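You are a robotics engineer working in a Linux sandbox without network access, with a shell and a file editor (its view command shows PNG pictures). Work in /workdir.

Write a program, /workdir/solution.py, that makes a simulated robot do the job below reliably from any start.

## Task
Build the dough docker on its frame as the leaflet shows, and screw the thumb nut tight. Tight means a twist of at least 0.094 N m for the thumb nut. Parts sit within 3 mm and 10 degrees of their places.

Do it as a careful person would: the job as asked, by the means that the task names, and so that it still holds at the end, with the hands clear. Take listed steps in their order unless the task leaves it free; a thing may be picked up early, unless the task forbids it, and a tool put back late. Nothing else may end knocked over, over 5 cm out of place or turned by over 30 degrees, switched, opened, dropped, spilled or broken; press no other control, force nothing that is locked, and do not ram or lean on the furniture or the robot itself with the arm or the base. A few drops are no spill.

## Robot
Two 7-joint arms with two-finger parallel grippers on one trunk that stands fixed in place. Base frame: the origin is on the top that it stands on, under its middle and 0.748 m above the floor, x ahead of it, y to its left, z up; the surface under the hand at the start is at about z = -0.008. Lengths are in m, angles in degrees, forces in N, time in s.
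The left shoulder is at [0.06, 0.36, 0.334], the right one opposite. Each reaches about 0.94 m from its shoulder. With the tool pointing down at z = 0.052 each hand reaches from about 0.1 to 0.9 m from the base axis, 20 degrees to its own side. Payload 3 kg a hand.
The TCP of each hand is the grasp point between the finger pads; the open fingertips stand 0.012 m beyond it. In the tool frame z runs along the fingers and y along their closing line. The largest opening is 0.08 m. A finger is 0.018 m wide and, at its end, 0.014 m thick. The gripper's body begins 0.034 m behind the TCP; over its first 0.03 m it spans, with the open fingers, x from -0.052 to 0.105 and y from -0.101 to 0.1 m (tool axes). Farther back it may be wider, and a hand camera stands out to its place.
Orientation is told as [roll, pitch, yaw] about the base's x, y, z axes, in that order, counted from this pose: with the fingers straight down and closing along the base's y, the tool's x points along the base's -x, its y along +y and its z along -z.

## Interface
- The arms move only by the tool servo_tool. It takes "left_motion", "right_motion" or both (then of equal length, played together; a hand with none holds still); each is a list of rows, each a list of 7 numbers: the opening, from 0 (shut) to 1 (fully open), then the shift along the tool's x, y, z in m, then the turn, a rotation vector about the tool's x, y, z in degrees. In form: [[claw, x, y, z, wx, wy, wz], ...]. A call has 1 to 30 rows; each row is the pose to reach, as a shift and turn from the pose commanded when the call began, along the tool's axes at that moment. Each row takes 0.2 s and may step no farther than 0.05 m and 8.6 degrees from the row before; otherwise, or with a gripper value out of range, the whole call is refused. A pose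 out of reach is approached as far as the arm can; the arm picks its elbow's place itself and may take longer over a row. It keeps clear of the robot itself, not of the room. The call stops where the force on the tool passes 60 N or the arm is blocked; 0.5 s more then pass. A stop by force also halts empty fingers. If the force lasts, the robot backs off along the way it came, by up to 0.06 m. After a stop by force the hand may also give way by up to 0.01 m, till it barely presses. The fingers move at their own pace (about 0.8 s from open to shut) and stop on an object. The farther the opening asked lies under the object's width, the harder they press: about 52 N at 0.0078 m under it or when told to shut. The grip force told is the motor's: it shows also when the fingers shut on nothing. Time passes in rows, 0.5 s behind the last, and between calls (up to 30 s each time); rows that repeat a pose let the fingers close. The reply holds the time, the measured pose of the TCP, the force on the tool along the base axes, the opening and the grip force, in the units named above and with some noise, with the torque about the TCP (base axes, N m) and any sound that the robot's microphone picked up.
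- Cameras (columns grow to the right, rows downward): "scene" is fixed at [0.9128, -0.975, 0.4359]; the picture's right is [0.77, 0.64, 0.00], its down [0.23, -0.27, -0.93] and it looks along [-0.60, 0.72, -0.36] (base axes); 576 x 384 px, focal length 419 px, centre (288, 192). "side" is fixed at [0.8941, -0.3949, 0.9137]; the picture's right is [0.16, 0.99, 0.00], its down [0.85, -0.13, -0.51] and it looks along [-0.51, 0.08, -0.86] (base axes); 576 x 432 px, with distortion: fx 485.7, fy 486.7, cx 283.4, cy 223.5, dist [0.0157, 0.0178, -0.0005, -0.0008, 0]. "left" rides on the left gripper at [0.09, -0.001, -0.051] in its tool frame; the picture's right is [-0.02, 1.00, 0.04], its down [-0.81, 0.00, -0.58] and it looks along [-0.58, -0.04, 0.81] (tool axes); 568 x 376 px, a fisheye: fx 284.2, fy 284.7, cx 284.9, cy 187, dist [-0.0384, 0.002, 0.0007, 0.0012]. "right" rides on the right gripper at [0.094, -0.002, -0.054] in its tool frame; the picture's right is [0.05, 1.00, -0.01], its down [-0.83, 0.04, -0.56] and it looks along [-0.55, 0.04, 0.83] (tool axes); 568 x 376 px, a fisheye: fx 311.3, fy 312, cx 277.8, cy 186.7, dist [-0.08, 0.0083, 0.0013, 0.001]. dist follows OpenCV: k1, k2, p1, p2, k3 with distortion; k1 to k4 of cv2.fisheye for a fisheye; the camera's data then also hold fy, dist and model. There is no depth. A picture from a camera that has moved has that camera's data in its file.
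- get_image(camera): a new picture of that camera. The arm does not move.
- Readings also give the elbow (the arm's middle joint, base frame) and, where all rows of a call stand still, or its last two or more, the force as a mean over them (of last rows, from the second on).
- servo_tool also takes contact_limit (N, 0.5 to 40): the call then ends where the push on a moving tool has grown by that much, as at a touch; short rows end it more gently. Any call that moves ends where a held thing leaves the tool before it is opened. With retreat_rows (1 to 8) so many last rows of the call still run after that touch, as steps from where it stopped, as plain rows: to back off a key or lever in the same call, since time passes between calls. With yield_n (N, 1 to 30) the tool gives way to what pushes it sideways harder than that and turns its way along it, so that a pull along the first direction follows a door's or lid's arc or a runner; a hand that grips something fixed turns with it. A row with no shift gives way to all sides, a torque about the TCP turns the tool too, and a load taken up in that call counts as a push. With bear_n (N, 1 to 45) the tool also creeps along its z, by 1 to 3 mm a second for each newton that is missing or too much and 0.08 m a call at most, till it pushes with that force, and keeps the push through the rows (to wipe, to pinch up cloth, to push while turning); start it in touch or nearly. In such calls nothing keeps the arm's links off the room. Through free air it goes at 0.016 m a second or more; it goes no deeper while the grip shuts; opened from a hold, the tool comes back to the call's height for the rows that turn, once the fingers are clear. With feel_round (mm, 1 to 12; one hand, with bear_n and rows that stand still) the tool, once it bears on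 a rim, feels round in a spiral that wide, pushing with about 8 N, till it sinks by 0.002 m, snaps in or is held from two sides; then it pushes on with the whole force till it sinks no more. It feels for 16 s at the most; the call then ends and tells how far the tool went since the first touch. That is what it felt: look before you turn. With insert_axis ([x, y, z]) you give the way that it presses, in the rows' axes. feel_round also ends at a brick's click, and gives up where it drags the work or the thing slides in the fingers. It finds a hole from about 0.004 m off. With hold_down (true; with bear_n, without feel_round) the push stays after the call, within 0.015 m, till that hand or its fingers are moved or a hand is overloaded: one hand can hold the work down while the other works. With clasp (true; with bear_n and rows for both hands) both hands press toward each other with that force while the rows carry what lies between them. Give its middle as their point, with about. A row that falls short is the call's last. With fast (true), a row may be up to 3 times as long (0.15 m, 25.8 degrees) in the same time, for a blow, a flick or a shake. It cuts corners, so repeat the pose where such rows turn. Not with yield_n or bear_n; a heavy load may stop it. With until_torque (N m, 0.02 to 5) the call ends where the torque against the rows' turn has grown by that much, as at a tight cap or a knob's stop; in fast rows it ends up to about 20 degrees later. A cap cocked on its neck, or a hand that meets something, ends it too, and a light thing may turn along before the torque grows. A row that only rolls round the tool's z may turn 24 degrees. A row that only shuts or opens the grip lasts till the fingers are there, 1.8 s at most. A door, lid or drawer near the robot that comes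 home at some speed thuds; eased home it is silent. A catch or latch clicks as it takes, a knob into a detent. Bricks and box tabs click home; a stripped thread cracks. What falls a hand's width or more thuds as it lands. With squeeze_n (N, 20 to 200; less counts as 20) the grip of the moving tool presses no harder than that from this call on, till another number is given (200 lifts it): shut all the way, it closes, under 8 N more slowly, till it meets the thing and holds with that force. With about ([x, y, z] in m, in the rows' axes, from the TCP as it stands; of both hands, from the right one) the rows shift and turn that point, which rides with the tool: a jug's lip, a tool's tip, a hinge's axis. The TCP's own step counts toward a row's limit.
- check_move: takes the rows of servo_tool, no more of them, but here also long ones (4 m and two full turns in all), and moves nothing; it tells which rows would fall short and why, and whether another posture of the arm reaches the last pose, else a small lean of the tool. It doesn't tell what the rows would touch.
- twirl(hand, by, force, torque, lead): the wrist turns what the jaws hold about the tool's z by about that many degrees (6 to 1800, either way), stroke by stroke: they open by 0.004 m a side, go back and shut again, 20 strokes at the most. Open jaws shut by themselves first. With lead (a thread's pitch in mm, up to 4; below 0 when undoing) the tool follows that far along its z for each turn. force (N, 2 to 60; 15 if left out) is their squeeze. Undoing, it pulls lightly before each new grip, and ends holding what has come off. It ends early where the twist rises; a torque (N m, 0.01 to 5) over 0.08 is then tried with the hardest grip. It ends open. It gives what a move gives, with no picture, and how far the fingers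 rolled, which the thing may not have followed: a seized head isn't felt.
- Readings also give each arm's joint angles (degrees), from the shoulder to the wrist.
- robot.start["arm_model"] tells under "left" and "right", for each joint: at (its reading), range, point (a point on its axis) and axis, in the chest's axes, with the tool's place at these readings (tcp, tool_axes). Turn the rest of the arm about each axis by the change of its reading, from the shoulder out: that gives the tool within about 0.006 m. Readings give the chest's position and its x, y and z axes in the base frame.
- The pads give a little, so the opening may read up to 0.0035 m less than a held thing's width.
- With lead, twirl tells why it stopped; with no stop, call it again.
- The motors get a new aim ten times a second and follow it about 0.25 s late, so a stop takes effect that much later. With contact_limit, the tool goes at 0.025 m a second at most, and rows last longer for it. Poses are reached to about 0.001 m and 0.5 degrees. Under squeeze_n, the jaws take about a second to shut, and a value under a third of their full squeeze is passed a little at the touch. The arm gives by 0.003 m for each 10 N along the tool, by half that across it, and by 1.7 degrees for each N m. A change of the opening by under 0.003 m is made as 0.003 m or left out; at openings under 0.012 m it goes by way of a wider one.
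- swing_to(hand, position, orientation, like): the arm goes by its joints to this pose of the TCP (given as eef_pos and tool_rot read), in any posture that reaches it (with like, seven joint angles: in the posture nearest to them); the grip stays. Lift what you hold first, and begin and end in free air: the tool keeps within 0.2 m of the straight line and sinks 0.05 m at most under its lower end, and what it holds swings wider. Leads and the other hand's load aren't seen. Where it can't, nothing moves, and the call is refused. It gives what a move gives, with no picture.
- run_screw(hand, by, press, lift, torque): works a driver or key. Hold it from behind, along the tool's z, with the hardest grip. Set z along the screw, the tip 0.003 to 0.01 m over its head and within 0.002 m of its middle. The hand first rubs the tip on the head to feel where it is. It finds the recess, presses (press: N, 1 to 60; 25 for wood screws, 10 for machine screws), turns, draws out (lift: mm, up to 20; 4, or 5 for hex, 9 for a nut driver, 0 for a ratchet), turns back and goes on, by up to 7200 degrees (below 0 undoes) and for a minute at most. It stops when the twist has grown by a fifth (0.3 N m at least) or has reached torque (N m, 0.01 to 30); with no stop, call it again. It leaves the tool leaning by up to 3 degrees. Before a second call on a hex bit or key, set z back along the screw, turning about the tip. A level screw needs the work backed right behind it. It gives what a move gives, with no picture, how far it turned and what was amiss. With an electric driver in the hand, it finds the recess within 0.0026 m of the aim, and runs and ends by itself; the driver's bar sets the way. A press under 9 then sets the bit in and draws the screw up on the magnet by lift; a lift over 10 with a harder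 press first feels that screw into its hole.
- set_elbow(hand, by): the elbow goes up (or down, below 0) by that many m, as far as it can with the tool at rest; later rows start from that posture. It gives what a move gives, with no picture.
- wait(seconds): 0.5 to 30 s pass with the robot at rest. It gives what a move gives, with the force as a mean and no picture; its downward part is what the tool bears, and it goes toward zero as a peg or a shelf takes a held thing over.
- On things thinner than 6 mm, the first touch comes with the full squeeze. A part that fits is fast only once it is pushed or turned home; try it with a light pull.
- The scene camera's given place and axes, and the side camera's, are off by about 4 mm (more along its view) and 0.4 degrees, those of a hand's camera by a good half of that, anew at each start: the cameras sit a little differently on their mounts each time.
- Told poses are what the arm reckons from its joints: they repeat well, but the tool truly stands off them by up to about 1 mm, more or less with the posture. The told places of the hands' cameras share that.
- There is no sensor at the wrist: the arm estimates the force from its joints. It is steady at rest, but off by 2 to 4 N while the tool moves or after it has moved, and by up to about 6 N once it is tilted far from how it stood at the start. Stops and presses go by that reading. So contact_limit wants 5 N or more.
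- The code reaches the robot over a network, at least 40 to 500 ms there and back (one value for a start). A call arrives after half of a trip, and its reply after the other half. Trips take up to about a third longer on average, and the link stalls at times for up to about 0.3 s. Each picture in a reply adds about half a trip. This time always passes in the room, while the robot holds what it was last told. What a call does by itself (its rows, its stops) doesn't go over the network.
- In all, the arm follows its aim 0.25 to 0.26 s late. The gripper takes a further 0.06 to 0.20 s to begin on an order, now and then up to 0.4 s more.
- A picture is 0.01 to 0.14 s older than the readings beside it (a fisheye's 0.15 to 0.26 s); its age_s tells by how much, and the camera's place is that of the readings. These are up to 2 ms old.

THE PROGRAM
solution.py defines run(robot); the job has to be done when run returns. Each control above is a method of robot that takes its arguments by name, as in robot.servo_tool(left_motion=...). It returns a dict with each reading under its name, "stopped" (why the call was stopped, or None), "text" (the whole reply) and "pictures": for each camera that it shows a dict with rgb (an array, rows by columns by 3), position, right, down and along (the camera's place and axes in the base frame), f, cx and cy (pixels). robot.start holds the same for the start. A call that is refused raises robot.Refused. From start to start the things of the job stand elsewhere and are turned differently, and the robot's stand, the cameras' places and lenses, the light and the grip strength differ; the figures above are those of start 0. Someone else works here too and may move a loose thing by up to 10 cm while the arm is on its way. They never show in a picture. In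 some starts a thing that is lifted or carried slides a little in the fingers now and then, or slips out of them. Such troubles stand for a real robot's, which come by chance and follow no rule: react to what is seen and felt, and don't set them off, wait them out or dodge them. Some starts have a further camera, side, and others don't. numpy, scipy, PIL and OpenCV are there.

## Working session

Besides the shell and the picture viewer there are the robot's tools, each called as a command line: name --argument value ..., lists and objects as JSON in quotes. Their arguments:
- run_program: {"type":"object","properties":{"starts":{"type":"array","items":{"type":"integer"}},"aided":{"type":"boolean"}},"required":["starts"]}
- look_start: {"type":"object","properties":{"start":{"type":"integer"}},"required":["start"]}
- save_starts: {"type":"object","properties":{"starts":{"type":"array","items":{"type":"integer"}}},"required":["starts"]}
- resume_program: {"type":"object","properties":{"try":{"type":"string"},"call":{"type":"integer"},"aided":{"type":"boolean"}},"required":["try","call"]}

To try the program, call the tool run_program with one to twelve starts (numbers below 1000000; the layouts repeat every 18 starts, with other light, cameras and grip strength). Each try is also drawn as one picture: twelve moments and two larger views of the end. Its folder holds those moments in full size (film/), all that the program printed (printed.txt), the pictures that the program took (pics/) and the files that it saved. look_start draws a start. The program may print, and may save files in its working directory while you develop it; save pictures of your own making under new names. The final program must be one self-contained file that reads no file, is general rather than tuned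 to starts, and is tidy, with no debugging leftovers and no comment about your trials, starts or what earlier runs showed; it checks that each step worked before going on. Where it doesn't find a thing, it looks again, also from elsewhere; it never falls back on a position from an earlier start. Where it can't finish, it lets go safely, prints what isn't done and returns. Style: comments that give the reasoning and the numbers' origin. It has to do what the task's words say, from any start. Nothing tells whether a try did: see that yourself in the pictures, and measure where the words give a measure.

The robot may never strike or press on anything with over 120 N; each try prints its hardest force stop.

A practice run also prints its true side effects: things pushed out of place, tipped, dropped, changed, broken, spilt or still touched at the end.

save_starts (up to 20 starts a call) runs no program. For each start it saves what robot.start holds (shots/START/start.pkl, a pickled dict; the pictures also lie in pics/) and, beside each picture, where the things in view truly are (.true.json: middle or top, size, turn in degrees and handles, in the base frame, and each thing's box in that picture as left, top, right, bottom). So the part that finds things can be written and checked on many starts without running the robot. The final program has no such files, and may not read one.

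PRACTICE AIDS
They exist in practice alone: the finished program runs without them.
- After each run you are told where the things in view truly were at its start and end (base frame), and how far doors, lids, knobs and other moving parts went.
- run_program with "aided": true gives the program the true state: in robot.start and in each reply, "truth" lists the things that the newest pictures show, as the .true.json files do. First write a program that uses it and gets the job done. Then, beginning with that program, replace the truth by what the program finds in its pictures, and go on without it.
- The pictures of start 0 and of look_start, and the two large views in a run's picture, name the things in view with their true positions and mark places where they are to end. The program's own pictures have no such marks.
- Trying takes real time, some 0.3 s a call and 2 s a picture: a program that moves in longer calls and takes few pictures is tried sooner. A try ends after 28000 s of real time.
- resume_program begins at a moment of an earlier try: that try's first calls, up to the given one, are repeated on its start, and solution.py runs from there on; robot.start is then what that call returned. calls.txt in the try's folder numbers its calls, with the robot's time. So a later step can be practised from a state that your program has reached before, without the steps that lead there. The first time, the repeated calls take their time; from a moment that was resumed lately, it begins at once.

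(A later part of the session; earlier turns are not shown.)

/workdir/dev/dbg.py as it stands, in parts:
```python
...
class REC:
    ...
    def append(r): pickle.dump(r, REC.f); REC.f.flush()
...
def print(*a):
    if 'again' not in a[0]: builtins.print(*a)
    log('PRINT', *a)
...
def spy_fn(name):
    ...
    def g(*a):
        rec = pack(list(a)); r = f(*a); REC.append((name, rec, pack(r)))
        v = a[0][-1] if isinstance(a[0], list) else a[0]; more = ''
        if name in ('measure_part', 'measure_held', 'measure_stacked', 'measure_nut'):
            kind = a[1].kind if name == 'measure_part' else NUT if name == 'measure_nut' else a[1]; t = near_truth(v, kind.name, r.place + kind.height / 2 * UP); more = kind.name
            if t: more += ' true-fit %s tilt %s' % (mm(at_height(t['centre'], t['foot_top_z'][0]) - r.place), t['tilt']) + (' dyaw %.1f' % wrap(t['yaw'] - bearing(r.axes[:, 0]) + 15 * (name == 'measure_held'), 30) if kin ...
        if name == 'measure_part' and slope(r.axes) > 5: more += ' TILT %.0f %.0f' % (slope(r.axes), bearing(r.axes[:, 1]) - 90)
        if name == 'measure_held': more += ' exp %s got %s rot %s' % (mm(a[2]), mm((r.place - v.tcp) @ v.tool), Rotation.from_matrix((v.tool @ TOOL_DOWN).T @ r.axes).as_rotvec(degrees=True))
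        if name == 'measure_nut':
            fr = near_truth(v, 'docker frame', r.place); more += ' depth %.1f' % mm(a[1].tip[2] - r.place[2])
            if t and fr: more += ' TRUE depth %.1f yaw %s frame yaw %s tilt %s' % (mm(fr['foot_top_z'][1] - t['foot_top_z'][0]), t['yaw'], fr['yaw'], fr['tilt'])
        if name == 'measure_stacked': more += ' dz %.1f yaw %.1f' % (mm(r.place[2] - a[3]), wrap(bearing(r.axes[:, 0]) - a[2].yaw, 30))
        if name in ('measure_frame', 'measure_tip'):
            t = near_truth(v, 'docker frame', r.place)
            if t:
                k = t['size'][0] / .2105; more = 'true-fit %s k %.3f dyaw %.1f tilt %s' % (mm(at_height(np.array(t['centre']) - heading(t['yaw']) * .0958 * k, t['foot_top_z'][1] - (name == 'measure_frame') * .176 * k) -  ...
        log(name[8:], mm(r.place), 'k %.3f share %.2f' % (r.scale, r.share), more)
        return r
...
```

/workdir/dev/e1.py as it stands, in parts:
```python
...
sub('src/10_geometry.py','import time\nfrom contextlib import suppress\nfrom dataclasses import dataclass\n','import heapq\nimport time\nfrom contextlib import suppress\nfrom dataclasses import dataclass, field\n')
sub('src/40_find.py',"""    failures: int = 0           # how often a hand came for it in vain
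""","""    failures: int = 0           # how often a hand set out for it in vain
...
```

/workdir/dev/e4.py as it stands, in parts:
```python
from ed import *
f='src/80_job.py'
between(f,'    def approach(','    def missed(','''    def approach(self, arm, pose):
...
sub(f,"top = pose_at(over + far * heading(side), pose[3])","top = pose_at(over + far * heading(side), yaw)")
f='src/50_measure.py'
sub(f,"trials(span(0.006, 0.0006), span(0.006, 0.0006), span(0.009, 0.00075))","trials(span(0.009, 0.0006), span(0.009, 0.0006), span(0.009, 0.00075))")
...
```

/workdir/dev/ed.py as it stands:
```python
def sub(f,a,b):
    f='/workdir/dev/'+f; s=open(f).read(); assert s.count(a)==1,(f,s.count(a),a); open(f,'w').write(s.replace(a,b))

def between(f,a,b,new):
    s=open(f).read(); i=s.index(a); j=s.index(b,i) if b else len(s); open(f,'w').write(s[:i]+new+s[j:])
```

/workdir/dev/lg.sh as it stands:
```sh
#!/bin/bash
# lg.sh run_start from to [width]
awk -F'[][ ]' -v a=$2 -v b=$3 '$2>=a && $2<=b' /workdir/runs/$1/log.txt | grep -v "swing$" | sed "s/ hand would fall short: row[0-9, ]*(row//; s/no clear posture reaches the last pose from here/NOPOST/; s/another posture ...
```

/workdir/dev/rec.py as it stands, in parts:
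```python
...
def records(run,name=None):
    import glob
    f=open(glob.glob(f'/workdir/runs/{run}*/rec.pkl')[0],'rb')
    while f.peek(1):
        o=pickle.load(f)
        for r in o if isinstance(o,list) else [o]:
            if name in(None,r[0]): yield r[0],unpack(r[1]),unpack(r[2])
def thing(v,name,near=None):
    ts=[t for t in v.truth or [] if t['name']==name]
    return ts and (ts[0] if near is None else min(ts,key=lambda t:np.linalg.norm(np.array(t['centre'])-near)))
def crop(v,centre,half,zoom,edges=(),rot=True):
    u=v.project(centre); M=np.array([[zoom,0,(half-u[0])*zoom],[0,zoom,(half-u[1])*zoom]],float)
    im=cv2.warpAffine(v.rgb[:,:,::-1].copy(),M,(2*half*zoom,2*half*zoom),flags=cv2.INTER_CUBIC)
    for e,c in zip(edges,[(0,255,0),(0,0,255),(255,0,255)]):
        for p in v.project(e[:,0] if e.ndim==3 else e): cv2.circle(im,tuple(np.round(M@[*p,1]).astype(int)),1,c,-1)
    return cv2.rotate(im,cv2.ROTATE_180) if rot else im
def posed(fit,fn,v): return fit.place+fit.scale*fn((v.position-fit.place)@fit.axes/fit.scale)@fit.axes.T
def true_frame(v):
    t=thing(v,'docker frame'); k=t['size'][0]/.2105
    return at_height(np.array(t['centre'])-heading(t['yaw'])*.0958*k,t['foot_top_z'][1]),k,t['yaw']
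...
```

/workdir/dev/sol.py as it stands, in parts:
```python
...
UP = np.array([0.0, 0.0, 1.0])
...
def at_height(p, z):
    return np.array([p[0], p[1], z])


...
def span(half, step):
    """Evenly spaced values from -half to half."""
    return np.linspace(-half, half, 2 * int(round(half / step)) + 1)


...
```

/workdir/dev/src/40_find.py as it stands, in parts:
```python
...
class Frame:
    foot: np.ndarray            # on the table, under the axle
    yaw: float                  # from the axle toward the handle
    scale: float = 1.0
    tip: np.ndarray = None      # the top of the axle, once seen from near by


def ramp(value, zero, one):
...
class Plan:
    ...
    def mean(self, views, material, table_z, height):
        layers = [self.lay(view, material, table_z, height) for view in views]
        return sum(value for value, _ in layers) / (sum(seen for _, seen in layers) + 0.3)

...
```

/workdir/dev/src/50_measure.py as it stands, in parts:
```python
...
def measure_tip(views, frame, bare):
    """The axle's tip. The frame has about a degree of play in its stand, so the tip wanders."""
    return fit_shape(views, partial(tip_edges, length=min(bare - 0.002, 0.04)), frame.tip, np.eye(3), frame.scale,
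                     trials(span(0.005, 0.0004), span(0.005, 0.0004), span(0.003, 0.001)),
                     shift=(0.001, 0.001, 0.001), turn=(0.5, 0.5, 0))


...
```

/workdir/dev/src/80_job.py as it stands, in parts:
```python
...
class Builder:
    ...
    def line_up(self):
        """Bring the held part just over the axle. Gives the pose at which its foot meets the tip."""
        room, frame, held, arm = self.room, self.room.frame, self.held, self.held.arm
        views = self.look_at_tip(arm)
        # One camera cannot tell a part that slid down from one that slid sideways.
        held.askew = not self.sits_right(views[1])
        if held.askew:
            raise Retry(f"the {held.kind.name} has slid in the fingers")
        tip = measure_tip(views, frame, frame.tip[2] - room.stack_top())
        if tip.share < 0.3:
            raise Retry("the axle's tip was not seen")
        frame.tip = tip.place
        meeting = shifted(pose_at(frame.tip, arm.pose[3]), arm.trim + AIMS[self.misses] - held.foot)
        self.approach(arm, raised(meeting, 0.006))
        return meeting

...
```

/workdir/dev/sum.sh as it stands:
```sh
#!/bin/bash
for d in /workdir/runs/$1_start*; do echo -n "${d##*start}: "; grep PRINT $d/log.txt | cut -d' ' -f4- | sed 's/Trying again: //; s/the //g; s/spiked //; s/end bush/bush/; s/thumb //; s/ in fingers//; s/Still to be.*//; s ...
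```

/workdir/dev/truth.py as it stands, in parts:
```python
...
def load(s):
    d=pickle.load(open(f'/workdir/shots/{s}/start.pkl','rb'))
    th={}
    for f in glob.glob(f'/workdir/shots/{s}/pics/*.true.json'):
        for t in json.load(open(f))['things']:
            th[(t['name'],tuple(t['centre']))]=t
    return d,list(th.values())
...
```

run_program --starts '[131,179,134,164,185,188,193,197,192,190,196,198]' --aided true

```text
start 131: the program ran to its end; ended at 1256 s after 649 calls; force stops 0; side effects: none; picture: runs/033_start131/film.png
truly, at the start (base frame, m): end bush middle [0.223, 0.008, -0.004], turned 17.0 degrees; spiked disc middle [0.586, 0.461, -0.002], turned 179.0 degrees; spacer middle [0.337, 0.251, -0.003], turned 37.0 degrees; spiked disc middle [0.487, 0.392, -0.002], turned 94.0 degrees; spacer middle [0.307, 0.035, -0.003], turned 119.0 degrees; spiked disc middle [0.38, 0.358, -0.002], turned -55.0 degrees; spacer middle [0.436, 0.175, -0.003], turned 90.0 degrees; spiked disc middle [0.457, 0.08, -0.002], turned 161.0 degrees; spacer middle [0.217, 0.289, -0.003], turned 33.0 degrees; spiked disc middle [0.469, 0.491, -0.002], turned -88.0 degrees; spacer middle [0.288, 0.346, -0.003], turned -145.0 degrees; spiked disc middle [0.186, 0.169, -0.002], turned 21.0 degrees; end bush middle [0.485, 0.183, -0.004], turned 92.0 degrees; thumb nut middle [0.388, 0.046, 0.003], turned -55.0 degrees; leaflet middle [0.565, -0.042, 0.128], turned -131.0 degrees; docker frame middle [0.321, 0.148, 0.091], turned -133.0 degrees
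truly, at the end (base frame, m): end bush middle [0.389, 0.222, 0.16], turned 32.0 degrees; spiked disc middle [0.389, 0.222, 0.15], turned 167.0 degrees; spacer middle [0.39, 0.222, 0.139], turned 81.0 degrees; spiked disc middle [0.389, 0.221, 0.085], turned 76.0 degrees; spacer middle [0.389, 0.221, 0.096], turned -57.0 degrees; spiked disc middle [0.39, 0.222, 0.041], turned -42.0 degrees; spacer middle [0.39, 0.221, 0.074], turned 176.0 degrees; spiked disc middle [0.39, 0.221, 0.063], turned 134.0 degrees; spacer middle [0.389, 0.221, 0.117], turned 158.0 degrees; spiked disc middle [0.389, 0.221, 0.128], turned -132.0 degrees; spacer middle [0.39, 0.221, 0.052], turned -173.0 degrees; spiked disc middle [0.389, 0.221, 0.107], turned 107.0 degrees; end bush middle [0.39, 0.221, 0.032], turned 122.0 degrees; thumb nut middle [0.389, 0.222, 0.178], turned -50.0 degrees
Done: all parts are on the axle, and the thumb nut is tight.

start 179: the program ran to its end; ended at 1131 s after 603 calls; force stops 0; side effects: none; picture: runs/033_start179/film.png
truly, at the start (base frame, m): end bush middle [0.595, -0.143, -0.002], turned 83.0 degrees; spiked disc middle [0.217, 0.017, 0.0], turned -38.0 degrees; spacer middle [0.44, -0.44, -0.001], turned -106.0 degrees; spiked disc middle [0.351, -0.105, 0.0], turned 17.0 degrees; spacer middle [0.647, -0.39, -0.001], turned 107.0 degrees; spiked disc middle [0.146, -0.106, 0.0], turned 116.0 degrees; spacer middle [0.427, -0.137, -0.001], turned 108.0 degrees; spiked disc middle [0.462, -0.055, 0.0], turned 149.0 degrees; spacer middle [0.474, -0.401, -0.001], turned 38.0 degrees; spiked disc middle [0.317, -0.26, 0.0], turned -135.0 degrees; spacer middle [0.707, -0.296, -0.001], turned -99.0 degrees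; spiked disc middle [0.194, -0.348, 0.0], turned -124.0 degrees; end bush middle [0.558, -0.324, -0.002], turned -132.0 degrees; thumb nut middle [0.563, -0.195, 0.005], turned -3.0 degrees; docker frame middle [0.463, -0.223, 0.09], turned -39.0 degrees; leaflet middle [0.664, 0.037, 0.119], turned -48.0 degrees
truly, at the end (base frame, m): end bush middle [0.387, -0.161, 0.033], turned 129.0 degrees; spiked disc middle [0.387, -0.16, 0.105], turned -38.0 degrees; spacer middle [0.387, -0.161, 0.094], turned -107.0 degrees; spiked disc middle [0.387, -0.161, 0.042], turned -9.0 degrees; spacer middle [0.387, -0.161, 0.115], turned 106.0 degrees; spiked disc middle [0.387, -0.161, 0.126], turned 142.0 degrees; spacer middle [0.387, -0.161, 0.052], turned 105.0 degrees; spiked disc middle [0.387, -0.161, 0.084], turned 110.0 degrees; spacer middle [0.387, -0.161, 0.073], turned 38.0 degrees; spiked disc middle [0.387, -0.161, 0.063], turned -130.0 degrees; spacer middle [0.388, -0.161, 0.136], turned -98.0 degrees; spiked disc middle [0.388, -0.16, 0.147], turned 172.0 degrees; end bush middle [0.388, -0.16, 0.156], turned -124.0 degrees; thumb nut middle [0.387, -0.16, 0.174], turned -164.0 degrees
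Done: all parts are on the axle, and the thumb nut is tight.

start 134: the program ran to its end; ended at 1328 s after 637 calls; force stops 0; side effects: none; picture: runs/033_start134/film.png
truly, at the start (base frame, m): end bush middle [0.432, 0.37, 0.001], turned -96.0 degrees; spiked disc middle [0.765, 0.302, 0.003], turned 68.0 degrees; spacer middle [0.209, 0.026, 0.002], turned 125.0 degrees; spiked disc middle [0.657, 0.245, 0.003], turned -48.0 degrees; spacer middle [0.577, 0.323, 0.002], turned 161.0 degrees; spiked disc middle [0.467, 0.054, 0.003], turned 168.0 degrees; spacer middle [0.314, 0.017, 0.002], turned -97.0 degrees; spiked disc middle [0.184, 0.178, 0.003], turned 65.0 degrees; spacer middle [0.018, 0.144, 0.002], turned 124.0 degrees; spiked disc middle [0.409, 0.004, 0.003], turned 139.0 degrees; spacer middle [0.332, -0.035, 0.002], turned 68.0 degrees; spiked disc middle [0.466, 0.45, 0.003], turned 38.0 degrees; end bush middle [0.263, 0.038, 0.001], turned -10.0 degrees; thumb nut middle [0.378, 0.263, 0.008], turned -163.0 degrees; leaflet middle [0.632, -0.068, 0.131], turned -139.0 degrees; docker frame middle [0.363, 0.125, 0.086], turned -141.0 degrees
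truly, at the end (base frame, m): end bush middle [0.435, 0.182, 0.033], turned -106.0 degrees; spiked disc middle [0.436, 0.181, 0.119], turned 69.0 degrees; spacer middle [0.436, 0.181, 0.109], turned 152.0 degrees; spiked disc middle [0.435, 0.182, 0.08], turned -73.0 degrees; spacer middle [0.435, 0.182, 0.051], turned 156.0 degrees; spiked disc middle [0.435, 0.182, 0.042], turned -171.0 degrees; spacer middle [0.436, 0.182, 0.071], turned 70.0 degrees; spiked disc middle [0.436, 0.181, 0.138], turned 160.0 degrees; spacer middle [0.436, 0.181, 0.129], turned 110.0 degrees; spiked disc middle [0.435, 0.182, 0.061], turned -111.0 degrees; spacer middle [0.436, 0.182, 0.09], turned 95.0 degrees; spiked disc middle [0.436, 0.181, 0.1], turned 38.0 degrees; end bush middle [0.436, 0.181, 0.147], turned 79.0 degrees; thumb nut middle [0.436, 0.18, 0.163], turned 163.0 degrees
Done: all parts are on the axle, and the thumb nut is tight.

start 164: the program ran to its end; ended at 1060 s after 589 calls; force stops 0; side effects: none; picture: runs/033_start164/film.png
truly, at the start (base frame, m): end bush middle [0.329, -0.065, 0.001], turned -99.0 degrees; spiked disc middle [0.273, -0.19, 0.002], turned -95.0 degrees; spacer middle [0.455, -0.154, 0.002], turned 7.0 degrees; spiked disc middle [0.441, 0.189, 0.002], turned -125.0 degrees; spacer middle [0.494, -0.43, 0.002], turned -27.0 degrees; spiked disc middle [0.118, -0.063, 0.002], turned -19.0 degrees; spacer middle [0.333, -0.488, 0.002], turned -8.0 degrees; spiked disc middle [0.451, -0.035, 0.002], turned -46.0 degrees; spacer middle [0.259, -0.269, 0.002], turned 104.0 degrees; spiked disc middle [0.533, -0.264, 0.002], turned -22.0 degrees; spacer middle [0.336, -0.436, 0.002], turned 48.0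 degrees; spiked disc middle [0.265, -0.445, 0.002], turned 90.0 degrees; end bush middle [0.564, -0.155, 0.001], turned -12.0 degrees; thumb nut middle [0.517, 0.078, 0.007], turned 137.0 degrees; docker frame middle [0.399, -0.259, 0.088], turned -86.0 degrees; leaflet middle [0.715, -0.21, 0.124], turned -81.0 degrees
truly, at the end (base frame, m): end bush middle [0.393, -0.164, 0.033], turned 151.0 degrees; spiked disc middle [0.393, -0.164, 0.062], turned -116.0 degrees; spacer middle [0.393, -0.164, 0.052], turned 81.0 degrees; spiked disc middle [0.394, -0.164, 0.142], turned -145.0 degrees; spacer middle [0.393, -0.164, 0.112], turned -29.0 degrees; spiked disc middle [0.393, -0.164, 0.102], turned -116.0 degrees; spacer middle [0.393, -0.164, 0.132], turned 9.0 degrees; spiked disc middle [0.393, -0.164, 0.042], turned -36.0 degrees; spacer middle [0.393, -0.164, 0.072], turned 150.0 degrees; spiked disc middle [0.393, -0.164, 0.082], turned -27.0 degrees; spacer middle [0.393, -0.164, 0.092], turned 94.0 degrees; spiked disc middle [0.394, -0.164, 0.122], turned 155.0 degrees; end bush middle [0.394, -0.164, 0.151], turned 45.0 degrees; thumb nut middle [0.394, -0.164, 0.168], turned -75.0 degrees
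Done: all parts are on the axle, and the thumb nut is tight.

start 185: the program ran to its end; ended at 1350 s after 822 calls; force stops 0; side effects: none; picture: runs/033_start185/film.png
truly, at the start (base frame, m): end bush middle [0.223, 0.008, -0.004], turned 17.0 degrees; spiked disc middle [0.586, 0.461, -0.002], turned 179.0 degrees; spacer middle [0.337, 0.251, -0.003], turned 37.0 degrees; spiked disc middle [0.487, 0.392, -0.002], turned 94.0 degrees; spacer middle [0.307, 0.035, -0.003], turned 119.0 degrees; spiked disc middle [0.38, 0.358, -0.002], turned -55.0 degrees; spacer middle [0.436, 0.175, -0.003], turned 90.0 degrees; spiked disc middle [0.457, 0.08, -0.002], turned 161.0 degrees; spacer middle [0.217, 0.289, -0.003], turned 33.0 degrees; spiked disc middle [0.469, 0.491, -0.002], turned -88.0 degrees; spacer middle [0.288, 0.346, -0.003], turned -145.0 degrees; spiked disc middle [0.186, 0.169, -0.002], turned 21.0 degrees; end bush middle [0.485, 0.183, -0.004], turned 92.0 degrees; thumb nut middle [0.388, 0.046, 0.003], turned -55.0 degrees; leaflet middle [0.565, -0.042, 0.128], turned -131.0 degrees; docker frame middle [0.321, 0.148, 0.091], turned -133.0 degrees
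truly, at the end (base frame, m): end bush middle [0.223, 0.008, -0.004], turned 17.0 degrees; spiked disc middle [0.388, 0.222, 0.128], turned 167.0 degrees; spacer middle [0.389, 0.221, 0.052], turned 73.0 degrees; spiked disc middle [0.389, 0.222, 0.063], turned 76.0 degrees; spacer middle [0.388, 0.223, 0.118], turned -98.0 degrees; spiked disc middle [0.389, 0.222, 0.042], turned -12.0 degrees; spacer middle [0.389, 0.222, 0.096], turned 153.0 degrees; spiked disc middle [0.388, 0.222, 0.107], turned 167.0 degrees; spacer middle [0.388, 0.223, 0.139], turned 24.0 degrees; spiked disc middle [0.389, 0.223, 0.085], turned -164.0 degrees; spacer middle [0.389, 0.222, 0.074], turned -166.0 degrees; spiked disc middle [0.261, 0.167, 0.001], turned 24.0 degrees; end bush middle [0.389, 0.221, 0.032], turned 122.0 degrees; thumb nut middle [0.389, 0.045, 0.003], turned -55.0 degrees
Not done: no spiked disc was found that a hand can pick up. Still to be fitted: spiked disc, end bush, thumb nut.

start 188: the program ran to its end; ended at 985 s after 529 calls; force stops 0; side effects: none; picture: runs/033_start188/film.png
truly, at the start (base frame, m): end bush middle [0.432, 0.37, 0.001], turned -96.0 degrees; spiked disc middle [0.765, 0.302, 0.003], turned 68.0 degrees; spacer middle [0.209, 0.026, 0.002], turned 125.0 degrees; spiked disc middle [0.657, 0.245, 0.003], turned -48.0 degrees; spacer middle [0.577, 0.323, 0.002], turned 161.0 degrees; spiked disc middle [0.467, 0.054, 0.003], turned 168.0 degrees; spacer middle [0.314, 0.017, 0.002], turned -97.0 degrees; spiked disc middle [0.184, 0.178, 0.003], turned 65.0 degrees; spacer middle [0.018, 0.144, 0.002], turned 124.0 degrees; spiked disc middle [0.409, 0.004, 0.003], turned 139.0 degrees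; spacer middle [0.332, -0.035, 0.002], turned 68.0 degrees; spiked disc middle [0.466, 0.45, 0.003], turned 38.0 degrees; end bush middle [0.263, 0.038, 0.001], turned -10.0 degrees; thumb nut middle [0.378, 0.263, 0.008], turned -163.0 degrees; leaflet middle [0.632, -0.068, 0.131], turned -139.0 degrees; docker frame middle [0.363, 0.125, 0.086], turned -141.0 degrees
truly, at the end (base frame, m): end bush middle [0.434, 0.182, 0.033], turned -109.0 degrees; spiked disc middle [0.435, 0.18, 0.138], turned 69.0 degrees; spacer middle [0.435, 0.18, 0.109], turned 155.0 degrees; spiked disc middle [0.434, 0.181, 0.08], turned -51.0 degrees; spacer middle [0.434, 0.181, 0.051], turned 158.0 degrees; spiked disc middle [0.434, 0.181, 0.042], turned -171.0 degrees; spacer middle [0.434, 0.181, 0.071], turned 74.0 degrees; spiked disc middle [0.434, 0.181, 0.1], turned 69.0 degrees; spacer middle [0.435, 0.18, 0.129], turned 108.0 degrees; spiked disc middle [0.434, 0.181, 0.061], turned -113.0 degrees; spacer middle [0.435, 0.181, 0.09], turned 113.0 degrees; spiked disc middle [0.435, 0.18, 0.119], turned 39.0 degrees; end bush middle [0.435, 0.18, 0.147], turned 77.0 degrees; thumb nut middle [0.435, 0.179, 0.163], turned 155.0 degrees
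Done: all parts are on the axle, and the thumb nut is tight.

start 193: the program ran to its end; ended at 1080 s after 581 calls; force stops 0; side effects: none; picture: runs/033_start193/film.png
truly, at the start (base frame, m): end bush middle [0.499, -0.382, 0.003], turned -177.0 degrees; spiked disc middle [0.307, -0.081, 0.005], turned 27.0 degrees; spacer middle [0.234, -0.382, 0.004], turned -32.0 degrees; spiked disc middle [0.225, 0.014, 0.005], turned 107.0 degrees; spacer middle [0.506, -0.552, 0.004], turned 49.0 degrees; spiked disc middle [0.228, -0.247, 0.005], turned -104.0 degrees; spacer middle [0.271, -0.449, 0.004], turned -124.0 degrees; spiked disc middle [0.483, -0.002, 0.005], turned -79.0 degrees; spacer middle [0.491, -0.451, 0.004], turned 60.0 degrees; spiked disc middle [0.435, -0.2, 0.005], turned -51.0 degrees; spacer middle [0.348, -0.516, 0.004], turned -15.0 degrees; spiked disc middle [0.42, -0.111, 0.005], turned -39.0 degrees; end bush middle [0.41, -0.41, 0.003], turned -150.0 degrees; thumb nut middle [0.451, -0.279, 0.01], turned 169.0 degrees; docker frame middle [0.353, -0.375, 0.095], turned -88.0 degrees
truly, at the end (base frame, m): end bush middle [0.351, -0.278, 0.161], turned -172.0 degrees; spiked disc middle [0.351, -0.278, 0.109], turned 32.0 degrees; spacer middle [0.351, -0.278, 0.057], turned 48.0 degrees; spiked disc middle [0.351, -0.278, 0.151], turned 152.0 degrees; spacer middle [0.351, -0.278, 0.141], turned 49.0 degrees; spiked disc middle [0.351, -0.278, 0.068], turned -148.0 degrees; spacer middle [0.351, -0.278, 0.078], turned -24.0 degrees; spiked disc middle [0.351, -0.278, 0.13], turned -87.0 degrees; spacer middle [0.351, -0.278, 0.099], turned 59.0 degrees; spiked disc middle [0.351, -0.278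, 0.047], turned -90.0 degrees; spacer middle [0.351, -0.278, 0.12], turned -45.0 degrees; spiked disc middle [0.351, -0.278, 0.089], turned -57.0 degrees; end bush middle [0.351, -0.278, 0.037], turned -122.0 degrees; thumb nut middle [0.351, -0.278, 0.178], turned -77.0 degrees
Done: all parts are on the axle, and the thumb nut is tight.

start 197: the program ran to its end; ended at 1249 s after 655 calls; force stops 0; side effects: none; picture: runs/033_start197/film.png
truly, at the start (base frame, m): end bush middle [0.595, -0.143, -0.002], turned 83.0 degrees; spiked disc middle [0.217, 0.017, 0.0], turned -38.0 degrees; spacer middle [0.44, -0.44, -0.001], turned -106.0 degrees; spiked disc middle [0.351, -0.105, 0.0], turned 17.0 degrees; spacer middle [0.646, -0.39, -0.001], turned 107.0 degrees; spiked disc middle [0.146, -0.106, 0.0], turned 116.0 degrees; spacer middle [0.427, -0.138, -0.001], turned 108.0 degrees; spiked disc middle [0.462, -0.055, 0.0], turned 149.0 degrees; spacer middle [0.473, -0.401, -0.001], turned 38.0 degrees; spiked disc middle [0.317, -0.26, 0.0], turned -135.0 degrees; spacer middle [0.707, -0.296, -0.001], turned -99.0 degrees; spiked disc middle [0.194, -0.349, 0.0], turned -124.0 degrees; end bush middle [0.558, -0.324, -0.002], turned -132.0 degrees; thumb nut middle [0.563, -0.195, 0.005], turned -3.0 degrees; leaflet middle [0.664, 0.037, 0.119], turned -48.0 degrees; docker frame middle [0.463, -0.223, 0.09], turned -39.0 degrees
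truly, at the end (base frame, m): end bush middle [0.387, -0.163, 0.033], turned 128.0 degrees; spiked disc middle [0.388, -0.162, 0.063], turned -69.0 degrees; spacer middle [0.388, -0.162, 0.095], turned -106.0 degrees; spiked disc middle [0.388, -0.162, 0.042], turned -97.0 degrees; spacer middle [0.388, -0.163, 0.136], turned 106.0 degrees; spiked disc middle [0.388, -0.162, 0.105], turned 142.0 degrees; spacer middle [0.388, -0.162, 0.053], turned 102.0 degrees; spiked disc middle [0.388, -0.162, 0.126], turned 52.0 degrees; spacer middle [0.388, -0.162, 0.074], turned 42.0 degrees; spiked disc middle [0.388, -0.162, 0.084], turned -129.0 degrees; spacer middle [0.388, -0.162, 0.115], turned -97.0 degrees; spiked disc middle [0.388, -0.162, 0.147], turned -67.0 degrees; end bush middle [0.388, -0.162, 0.156], turned -128.0 degrees; thumb nut middle [0.388, -0.162, 0.174], turned -166.0 degrees
Done: all parts are on the axle, and the thumb nut is tight.

start 192: the program ran to its end; ended at 1123 s after 539 calls; force stops 0; side effects: none; picture: runs/033_start192/film.png
truly, at the start (base frame, m): end bush middle [0.253, -0.247, 0.001], turned 1.0 degrees; spiked disc middle [0.139, 0.0, 0.003], turned 120.0 degrees; spacer middle [0.558, -0.48, 0.002], turned 31.0 degrees; spiked disc middle [0.052, -0.204, 0.003], turned 55.0 degrees; spacer middle [0.535, -0.359, 0.002], turned 104.0 degrees; spiked disc middle [0.633, -0.473, 0.003], turned -177.0 degrees; spacer middle [0.474, -0.108, 0.002], turned 155.0 degrees; spiked disc middle [0.495, -0.241, 0.003], turned 13.0 degrees; spacer middle [0.416, -0.077, 0.002], turned -113.0 degrees; spiked disc middle [0.281, -0.343, 0.003], turned -21.0 degrees; spacer middle [0.318, -0.163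, 0.002], turned -150.0 degrees; spiked disc middle [0.659, -0.38, 0.003], turned 71.0 degrees; end bush middle [0.2, -0.075, 0.001], turned 147.0 degrees; thumb nut middle [0.425, -0.181, 0.008], turned -86.0 degrees; leaflet middle [0.627, -0.02, 0.123], turned -49.0 degrees; docker frame middle [0.416, -0.311, 0.089], turned -50.0 degrees
truly, at the end (base frame, m): end bush middle [0.356, -0.239, 0.034], turned -49.0 degrees; spiked disc middle [0.357, -0.238, 0.103], turned 100.0 degrees; spacer middle [0.357, -0.238, 0.133], turned 15.0 degrees; spiked disc middle [0.356, -0.238, 0.083], turned 69.0 degrees; spacer middle [0.357, -0.238, 0.113], turned 82.0 degrees; spiked disc middle [0.357, -0.238, 0.143], turned -171.0 degrees; spacer middle [0.357, -0.238, 0.093], turned 156.0 degrees; spiked disc middle [0.356, -0.238, 0.063], turned 10.0 degrees; spacer middle [0.357, -0.239, 0.073], turned -113.0 degrees; spiked disc middle [0.356, -0.239, 0.043], turned 99.0 degrees; spacer middle [0.356, -0.238, 0.053], turned 104.0 degrees; spiked disc middle [0.357, -0.238, 0.123], turned 69.0 degrees; end bush middle [0.358, -0.237, 0.153], turned 146.0 degrees; thumb nut middle [0.358, -0.238, 0.169], turned -163.0 degrees
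Done: all parts are on the axle, and the thumb nut is tight.

start 190: the program ran to its end; ended at 1144 s after 631 calls; force stops 0; side effects: none; picture: runs/033_start190/film.png
truly, at the start (base frame, m): end bush middle [0.631, -0.223, -0.005], turned -17.0 degrees; spiked disc middle [0.161, 0.105, -0.004], turned -129.0 degrees; spacer middle [0.423, -0.067, -0.004], turned -44.0 degrees; spiked disc middle [0.096, 0.172, -0.004], turned 131.0 degrees; spacer middle [0.349, -0.36, -0.004], turned -136.0 degrees; spiked disc middle [0.144, -0.01, -0.004], turned 174.0 degrees; spacer middle [0.348, 0.022, -0.004], turned -32.0 degrees; spiked disc middle [0.47, -0.128, -0.004], turned -13.0 degrees; spacer middle [0.388, 0.072, -0.004], turned 176.0 degrees; spiked disc middle [0.46, -0.018, -0.004], turned 10.0 degrees; spacer middle [0.37, -0.274, -0.004], turned 176.0 degrees; spiked disc middle [0.302, -0.152, -0.004], turned 44.0 degrees; end bush middle [0.226, -0.09, -0.005], turned -70.0 degrees; thumb nut middle [0.453, -0.346, 0.001], turned -22.0 degrees; leaflet middle [0.632, 0.048, 0.115], turned -36.0 degrees; docker frame middle [0.347, -0.112, 0.08], turned -47.0 degrees
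truly, at the end (base frame, m): end bush middle [0.286, -0.045, 0.142], turned -19.0 degrees; spiked disc middle [0.285, -0.046, 0.074], turned -167.0 degrees; spacer middle [0.286, -0.046, 0.064], turned -112.0 degrees; spiked disc middle [0.286, -0.046, 0.133], turned 73.0 degrees; spacer middle [0.286, -0.046, 0.123], turned -92.0 degrees; spiked disc middle [0.286, -0.046, 0.094], turned 163.0 degrees; spacer middle [0.285, -0.046, 0.045], turned -22.0 degrees; spiked disc middle [0.286, -0.045, 0.113], turned -107.0 degrees; spacer middle [0.286, -0.045, 0.084], turned -93.0 degrees; spiked disc middle [0.285, -0.045, 0.055], turned 44.0 degrees; spacer middle [0.286, -0.045, 0.103], turned 175.0 degrees; spiked disc middle [0.285, -0.046, 0.035], turned 103.0 degrees; end bush middle [0.285, -0.046, 0.026], turned -21.0 degrees; thumb nut middle [0.286, -0.045, 0.158], turned 44.0 degrees
Done: all parts are on the axle, and the thumb nut is tight.

start 196: the program ran to its end; ended at 1577 s after 831 calls; force stops 0; side effects: none; picture: runs/033_start196/film.png
truly, at the start (base frame, m): end bush middle [0.476, -0.444, -0.003], turned -35.0 degrees; spiked disc middle [0.067, -0.174, -0.001], turned 65.0 degrees; spacer middle [0.324, -0.459, -0.002], turned -139.0 degrees; spiked disc middle [0.334, 0.135, -0.001], turned -145.0 degrees; spacer middle [0.342, -0.495, -0.002], turned 33.0 degrees; spiked disc middle [0.232, -0.285, -0.001], turned 49.0 degrees; spacer middle [0.47, -0.153, -0.002], turned 106.0 degrees; spiked disc middle [0.169, -0.179, -0.001], turned -94.0 degrees; spacer middle [0.231, -0.178, -0.002], turned -126.0 degrees; spiked disc middle [0.307, -0.295, -0.001], turned -91.0 degrees; spacer middle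 [0.338, -0.39, -0.002], turned -110.0 degrees; spiked disc middle [0.06, 0.083, -0.001], turned -114.0 degrees; end bush middle [0.385, -0.065, -0.003], turned -46.0 degrees; thumb nut middle [0.534, -0.207, 0.004], turned 48.0 degrees; leaflet middle [0.616, -0.033, 0.117], turned -51.0 degrees; docker frame middle [0.401, -0.23, 0.083], turned -47.0 degrees
truly, at the end (base frame, m): end bush middle [0.339, -0.161, 0.145], turned -35.0 degrees; spiked disc middle [0.339, -0.162, 0.058], turned 104.0 degrees; spacer middle [0.339, -0.162, 0.107], turned -137.0 degrees; spiked disc middle [0.339, -0.162, 0.077], turned -167.0 degrees; spacer middle [0.339, -0.162, 0.126], turned 33.0 degrees; spiked disc middle [0.339, -0.161, 0.136], turned -136.0 degrees; spacer middle [0.339, -0.162, 0.067], turned 155.0 degrees; spiked disc middle [0.339, -0.162, 0.038], turned -47.0 degrees; spacer middle [0.339, -0.162, 0.048], turned 170.0 degrees; spiked disc middle [0.339, -0.162, 0.097], turned -47.0 degrees; spacer middle [0.339, -0.162, 0.087], turned -61.0 degrees; spiked disc middle [0.339, -0.161, 0.116], turned -47.0 degrees; end bush middle [0.339, -0.162, 0.029], turned 3.0 degrees; thumb nut middle [0.34, -0.161, 0.161], turned 31.0 degrees
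Done: all parts are on the axle, and the thumb nut is tight.

start 198: the program ran to its end; ended at 1501 s after 878 calls; force stops 0; side effects: none; picture: runs/033_start198/film.png
truly, at the start (base frame, m): end bush middle [0.317, -0.448, -0.004], turned 95.0 degrees; spiked disc middle [0.587, -0.561, -0.003], turned 28.0 degrees; spacer middle [0.435, -0.219, -0.003], turned 34.0 degrees; spiked disc middle [0.279, 0.019, -0.003], turned -107.0 degrees; spacer middle [0.056, -0.202, -0.003], turned -129.0 degrees; spiked disc middle [0.154, 0.028, -0.003], turned -106.0 degrees; spacer middle [0.375, -0.415, -0.003], turned 46.0 degrees; spiked disc middle [0.546, -0.235, -0.003], turned -8.0 degrees; spacer middle [0.329, -0.361, -0.003], turned -158.0 degrees; spiked disc middle [0.364, -0.137, -0.003], turned 54.0 degrees; spacer middle [0.665, -0.52, -0.003], turned -127.0 degrees; spiked disc middle [0.281, -0.126, -0.003], turned -72.0 degrees; end bush middle [0.379, -0.311, -0.004], turned -104.0 degrees; thumb nut middle [0.217, -0.211, 0.002], turned -175.0 degrees; docker frame middle [0.438, -0.287, 0.083], turned -43.0 degrees; leaflet middle [0.687, -0.055, 0.125], turned -40.0 degrees
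truly, at the end (base frame, m): end bush middle [0.377, -0.236, 0.146], turned 139.0 degrees; spiked disc middle [0.377, -0.235, 0.137], turned 48.0 degrees; spacer middle [0.378, -0.234, 0.067], turned 6.0 degrees; spiked disc middle [0.378, -0.235, 0.097], turned -100.0 degrees; spacer middle [0.378, -0.235, 0.107], turned -108.0 degrees; spiked disc middle [0.378, -0.235, 0.117], turned -161.0 degrees; spacer middle [0.378, -0.235, 0.087], turned 49.0 degrees; spiked disc middle [0.378, -0.235, 0.077], turned -131.0 degrees; spacer middle [0.379, -0.234, 0.047], turned 169.0 degrees; spiked disc middle [0.379, -0.234, 0.037], turned -11.0 degrees; spiked disc middle [0.379, -0.234, 0.057], turned -102.0 degrees; end bush middle [0.379, -0.234, 0.028], turned -105.0 degrees; thumb nut middle [0.388, -0.114, 0.002], turned -57.0 degrees
Not done: the next thumb nut could not be fitted. Still to be fitted: thumb nut.
```

```bash
cd /workdir/dev; ./sum.sh 033; grep -n -m1 -B14 -A3 "tip was not seen" ../runs/033_start198/log.txt | grep -v "ELBOW\|swing" | sed 's/true-fit/tf/' | cut -c1-170; grep " tip " ../runs/033_start198/log.txt | grep -v PRINT | head -24 | awk '{printf "%s %s %s %s| ", $1,$5,$6,$7}'
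```

```text
131: 1 DONE 1 disc has slid. 1 spacer has slid. 1 spacer slipped out of fingers. 25
134: 1 DONE 1 bush has slid. 2 disc did not go onto axle. 1 disc slipped out of fingers. 11
164: 1 DONE 2 disc has slid. 1 disc is no longer where it was. 7
179: 1 DONE 4
185: 1 Not done: no disc was found that a hand can pick up. 5 disc is no longer where it was. 2 disc slipped out of fingers. 8 no hand can get at disc. 1 spacer slipped out of fingers. 3 spacer was not seen clearly. 28
188: 1 DONE 1 bush did not go onto axle. 5
190: 1 DONE 1 fingers did not close on disc. 7
192: 1 DONE 1 spacer is no longer where it was. 10
193: 1 DONE 1 disc is no longer where it was. 22
196: 1 DONE 2 disc slipped out of fingers. 1 disc was not seen clearly. 16
197: 1 DONE 1 bush slipped out of fingers. 3 disc slipped out of fingers. 12
198: 1 Not done: next nut could not be fitted. 1 disc has slid. 15 nut did not go onto axle. 2 nut has slid. 1 right hand did not get through. 1 spacer is no longer where it was. 12
[86 369.3 -223.6 163.4]| [114 370.4 -225.1 163.2]| [151 370.6 -225.4 163.8]| [177 370.7 -225. 162.9]| [202 371. -224.8 163.5]| [231 371.2 -224.7 163.7]| [254 371.2 -224.8 163.7]| [279 371.5 -224.3 163.5]| [317 371.5 -224.3 163.5]| [388 371.8 -224.7 163.5]| [411 371.4 -225.3 163.7]| [438 371.3 -225.3 163.| [473 369.9 -228.2 158.7]| [512 369.7 -227.6 156.1]| [540 370.1 -228. 156.4]| [553 370.8 -228. 156.2]| [581 371.3 -230.4 156.7]| [619 371.6 -229.6 156.5]| [647 370.6 -229.1 156.1]| [684 375.4 -231.4 156.8]| [712 375.4 -231.8 155.9]| [726 375. -232.5 156.| [754 375. -233.6 156.| [767 376. -232.4 155.9]| 
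```

```bash
cd /workdir/dev; ./lg.sh 033_start198 436 560 175 | grep -v "ELBOW\|swing\|reach\| part "; cat > t_tip3.py <<'E'
from rec import *
R=[(a,r) for n,a,r in records('033_start198','measure_tip')]
ims=[]
for a,r in R[11:14]:
    for v in a[0]:
        tip,k,yaw=true_frame(v); fn=partial(tip_edges,length=min(a[2]-.002,.04))
        ims.append(np.vstack([crop(v,tip-.005*UP,30,4),crop(v,tip-.005*UP,30,4,[posed(r,fn,v)])]))
cv2.imwrite('../view/a.png',np.hstack(ims))
E
python3 t_tip3.py
```

```text
[438 749] held [ 341.2 -210.1  196.4] k 0.980 share 0.56 spiked disc tf [-0.2  0.1  0.6] tilt 0 dyaw 0.2 exp [-0.1  0.  13.9] got [ 0.1 -0.3 13.9] rot [-0.7 -0.4 -0.1]
[438 749] tip [ 371.3 -225.3  163. ] k 0.978 share 0.70 tf [ 0.5 -0.1  1. ] k 0.974 dyaw -0.0 tilt 0
[440 753] over [-0.3 -0.3 -6.1]
[445 762] stacked [ 371.1 -225.2  131.7] k 0.978 share 0.62 spiked disc tf [-0.1  0.2  0.3] tilt 0 dyaw -0.1 dz -2.4 yaw 0.2
[445 762] ADD 12 end bush
[467 801] held [ 403.7 -455.7   -8.3] k 0.967 share 0.78 end bush tf [-0.7 -0.3  0.3] tilt 0 exp [ 0.1 -0.  13.4] got [-0.4 -0.1 13.5] rot [-0.  -0.4 -0. ]
[473 807] held [ 340.9 -209.1  194. ] k 0.972 share 0.86 end bush tf [ 0.1  0.1 -0. ] tilt 0 exp [ 0.1 -0.  13.4] got [-0.2 -0.  13.4] rot [-0.2 -0.1 -0. ]
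[473 807] tip [ 369.9 -228.2  158.7] k 0.978 share 0.36 tf [1.9 2.9 5.3] k 0.974 dyaw -0.0 tilt 0
[475 812] over [-0.3 -0.4 -6.5]
[480 819] stacked [ 369.8 -227.9  142.1] k 0.978 share 0.82 end bush tf [ 0.2 -0.1 -0.1] tilt 1 dz -2.6 yaw -0.0
[480 819] ADD 13 thumb nut
[505 860] held [298.7 -77.9  -8.2] k 0.994 share 0.70 thumb nut tf [ 0.3 -0.1  0.2] tilt 0 exp [ 0.4 -0.  13.6] got [-0.  -0.1 13.5] rot [-0.1 -1.   0. ]
[512 869] held [ 401.1 -244.9  189.7] k 0.992 share 0.76 thumb nut tf [-0.1 -0.1  0.3] tilt 0 exp [ 0.4 -0.  13.6] got [-0.1 -0.1 13.5] rot [-0.4 -1.2 -0. ]
[512 869] tip [ 369.7 -227.6  156.1] k 0.978 share 0.75 tf [1.  1.  7.9] k 0.974 dyaw -0.0 tilt 1
[514 873] over [ 0.4  0.5 -6. ]
[515 876]   servo_tool {'contact_limit': 6} [ 370.2 -226.9  172.4] w 0.0277 touch
[516 878]   servo_tool {'bear_n': 8} [ 370.1 -227.1  172.2] w 0.0277 
[518 884] PRINT Trying again: the thumb nut did not go onto the axle.
[532 908] held [ 384.7 -115.9   -8.6] k 0.997 share 0.67 thumb nut tf [ 0.3 -0.1  0.6] tilt 0 exp [ 0.   0.  13.6] got [-0.4  0.  13.5] rot [-0.1 -1.6  0. ]
[540 918] held [ 400.7 -242.4  187.4] k 0.995 share 0.74 thumb nut tf [-0.7 -0.6  0.6] tilt 1 exp [ 0.   0.  13.6] got [-0.5 -0.1 13.5] rot [-0.2 -1.8 -0. ]
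[540 918] tip [ 370.1 -228.   156.4] k 0.978 share 0.73 tf [1.6 0.5 7.6] k 0.974 dyaw -0.0 tilt 1
[542 922] over [ 0.5  0.1 -6. ]
[543 924]   servo_tool {'contact_limit': 6} [ 370.4 -227.3  171.9] w 0.0277 touch
[544 926]   servo_tool {'bear_n': 8} [ 370.9 -227.   171.8] w 0.0277 
[546 933] PRINT Trying again: the thumb nut did not go onto the axle.
[553 941] held [ 338.6 -212.9  184.8] k 0.995 share 0.74 thumb nut tf [-0.6 -1.1  0.2] tilt 0 exp [ 0.   0.  13.6] got [-0.5 -0.1 13.5] rot [-0.2 -1.9 -0. ]
[553 941] tip [ 370.8 -228.   156.2] k 0.978 share 0.72 tf [0.8 0.5 7.8] k 0.974 dyaw -0.0 tilt 1
[555 945] over [ 0.2  0.4 -5.8]
[556 947]   servo_tool {'contact_limit': 6} [ 370.3 -228.5  173.8] w 0.0277 touch
[557 949]   servo_tool {'bear_n': 8} [ 370.9 -228.2  171.9] w 0.0277 
[559 956] PRINT Trying again: the thumb nut did not go onto the axle.
```

View /workdir/view/a.png

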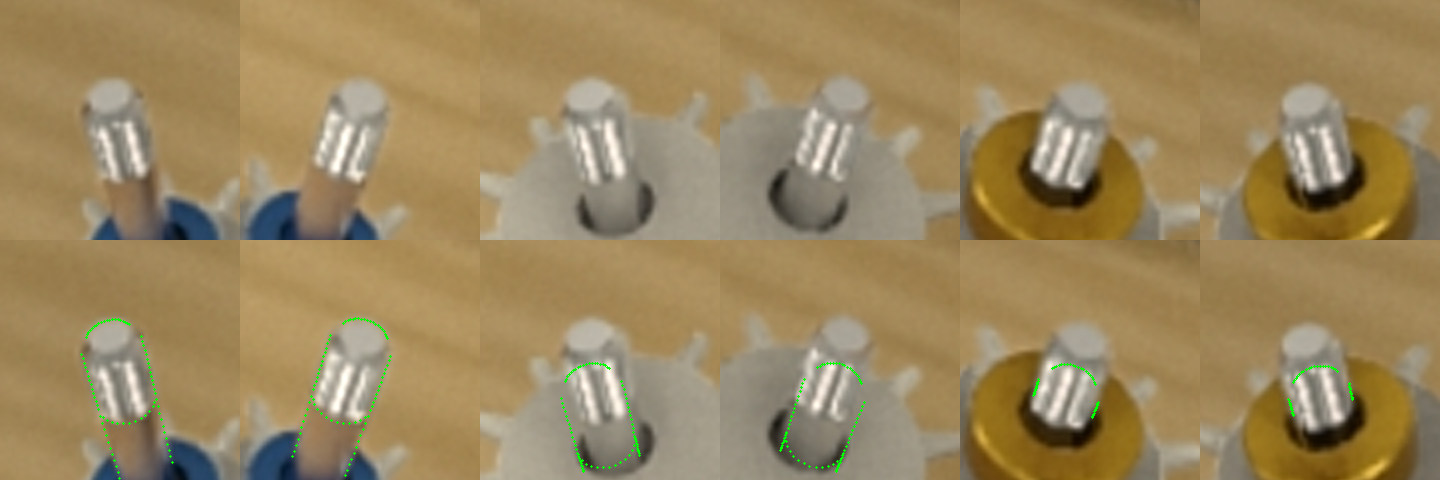

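```bash
cd /workdir/dev; cat > /tmp/e.py <<'E'
import sys; sys.path.insert(0,'/workdir/dev')
from ed import *
sub('src/40_find.py','''    tip: np.ndarray = None      # the top of the axle, once seen from near by
''','''    tip: np.ndarray = None      # the top of the axle, once seen from near by
    heights: list = field(default_factory=list)     # of that tip, at each close look
''')
sub('src/50_measure.py','''    """The axle's tip. The frame has about a degree of play in its stand, so the tip wanders."""
''','''    """The axle's tip. The frame has about a degree of play in its stand, so the tip wanders. Its height
    stays, and is no longer sought once it is known: glints lower on the thread can look like the top."""
    unsure = 0.003 if len(frame.heights) < 3 else 0.0
''')
sub('src/50_measure.py','span(0.005, 0.0004), span(0.003, 0.001)),','span(0.005, 0.0004), span(unsure, 0.001)),')
sub('src/80_job.py','''        frame.tip = tip.place
''','''        frame.heights.append(tip.place[2])
        frame.tip = at_height(tip.place, np.median(frame.heights))
''')
E
python3 /tmp/e.py; python3 build.py dbg.py; cat > t_tip4.py <<'E'
from rec import *; import glob,sys
rows=[]
for d in sorted(glob.glob('../runs/0[23][503]_*'))[int(sys.argv[1])::2]:
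    if d.split('/')[-1][:3] not in('025','030','033'): continue
    fr=None
    try:
      for n,a,r in records(d.split('/')[-1],'measure_tip'):
        if fr is None: fr=a[1]; fr.heights=[]
        bare=a[2]+fr.tip[2]-a[1].tip[2]
        f=measure_tip(a[0],fr,bare); v=a[0][-1]
        if f.share>=.3: fr.heights.append(f.place[2]); fr.tip=at_height(f.place,np.median(fr.heights))
        if thing(v,'docker frame'): t=true_frame(v)[0]; rows.append((d[8:11]+d[-4:],v.call,bare,(f.place-t)@v.tool*1e3,(r.place-t)@v.tool*1e3,f.share,r.share))
    except Exception as e: print(d,e)
pickle.dump(rows,open('/tmp/tip%s.pkl'%sys.argv[1],'wb'))
E
cat > t_tip5.py <<'E'
import pickle,numpy as np
np.set_printoptions(precision=1,suppress=True)
R=pickle.load(open('/tmp/tip0.pkl','rb'))+pickle.load(open('/tmp/tip1.pkl','rb'))
E=np.array([r[3] for r in R]); print(len(R),E.mean(0),E.std(0).round(2).tolist(),np.percentile([r[5] for r in R],[0,1,5,50]).round(2).tolist())
for r in sorted(R,key=lambda r:-np.linalg.norm(r[3]-E.mean(0)))[:8]+sorted(R,key=lambda r:r[5])[:6]: print(r[0],r[1],'bare %.0f'%(r[2]*1e3),r[3],r[4],'%.2f %.2f'%r[5:])
E
python3 t_tip4.py 0 & python3 t_tip4.py 1; wait; python3 t_tip5.py
```

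```text
../runs/025_start134 list index out of range
484 [-0.   0.   0.5] [1.12, 0.78, 0.54] [0.34, 0.39, 0.46, 0.6]
025t148 515 bare 18 [-3.  -0.9  2.7] [-3.1 -0.9  2.8] 0.43 0.43
033t185 497 bare 54 [3.5 0.4 0.3] [3.5 0.4 0.3] 0.66 0.65
033t185 558 bare 43 [ 3.3 -0.3  1. ] [ 3.3 -0.3  1. ] 0.63 0.62
033t192 385 bare 51 [3.2 0.9 0.5] [3.2 0.9 0.5] 0.53 0.51
033t192 437 bare 30 [3.  1.5 0.6] [3.  1.5 0.6] 0.54 0.54
025t151 297 bare 68 [ 2.9 -1.5  1. ] [ 2.9 -1.5  1. ] 0.65 0.65
025t151 326 bare 58 [ 2.6 -1.7  1. ] [ 2.7 -1.7  1. ] 0.61 0.62
033t185 472 bare 65 [ 2.9 -0.7  0.4] [ 3.  -0.7  0.4] 0.69 0.68
033t188 427 bare 19 [-0.8  0.7  0.6] [2.9 0.3 4.2] 0.34 0.35
033t188 454 bare 19 [-0.2  1.1  0.8] [-0.2  1.1  0.8] 0.36 0.58
025t148 544 bare 18 [-1.4 -1.6  1. ] [-2.9 -0.9  2.9] 0.37 0.45
025t159 523 bare 20 [ 0.8  0.7 -0.8] [ 0.8  0.7 -0.8] 0.39 0.38
033t179 511 bare 20 [-2.6 -0.9  0.4] [-2.6 -0.9  0.3] 0.39 0.40
030t172 364 bare 69 [-1.3 -1.5 -0.1] [-1.2 -1.5 -0.1] 0.39 0.39
```

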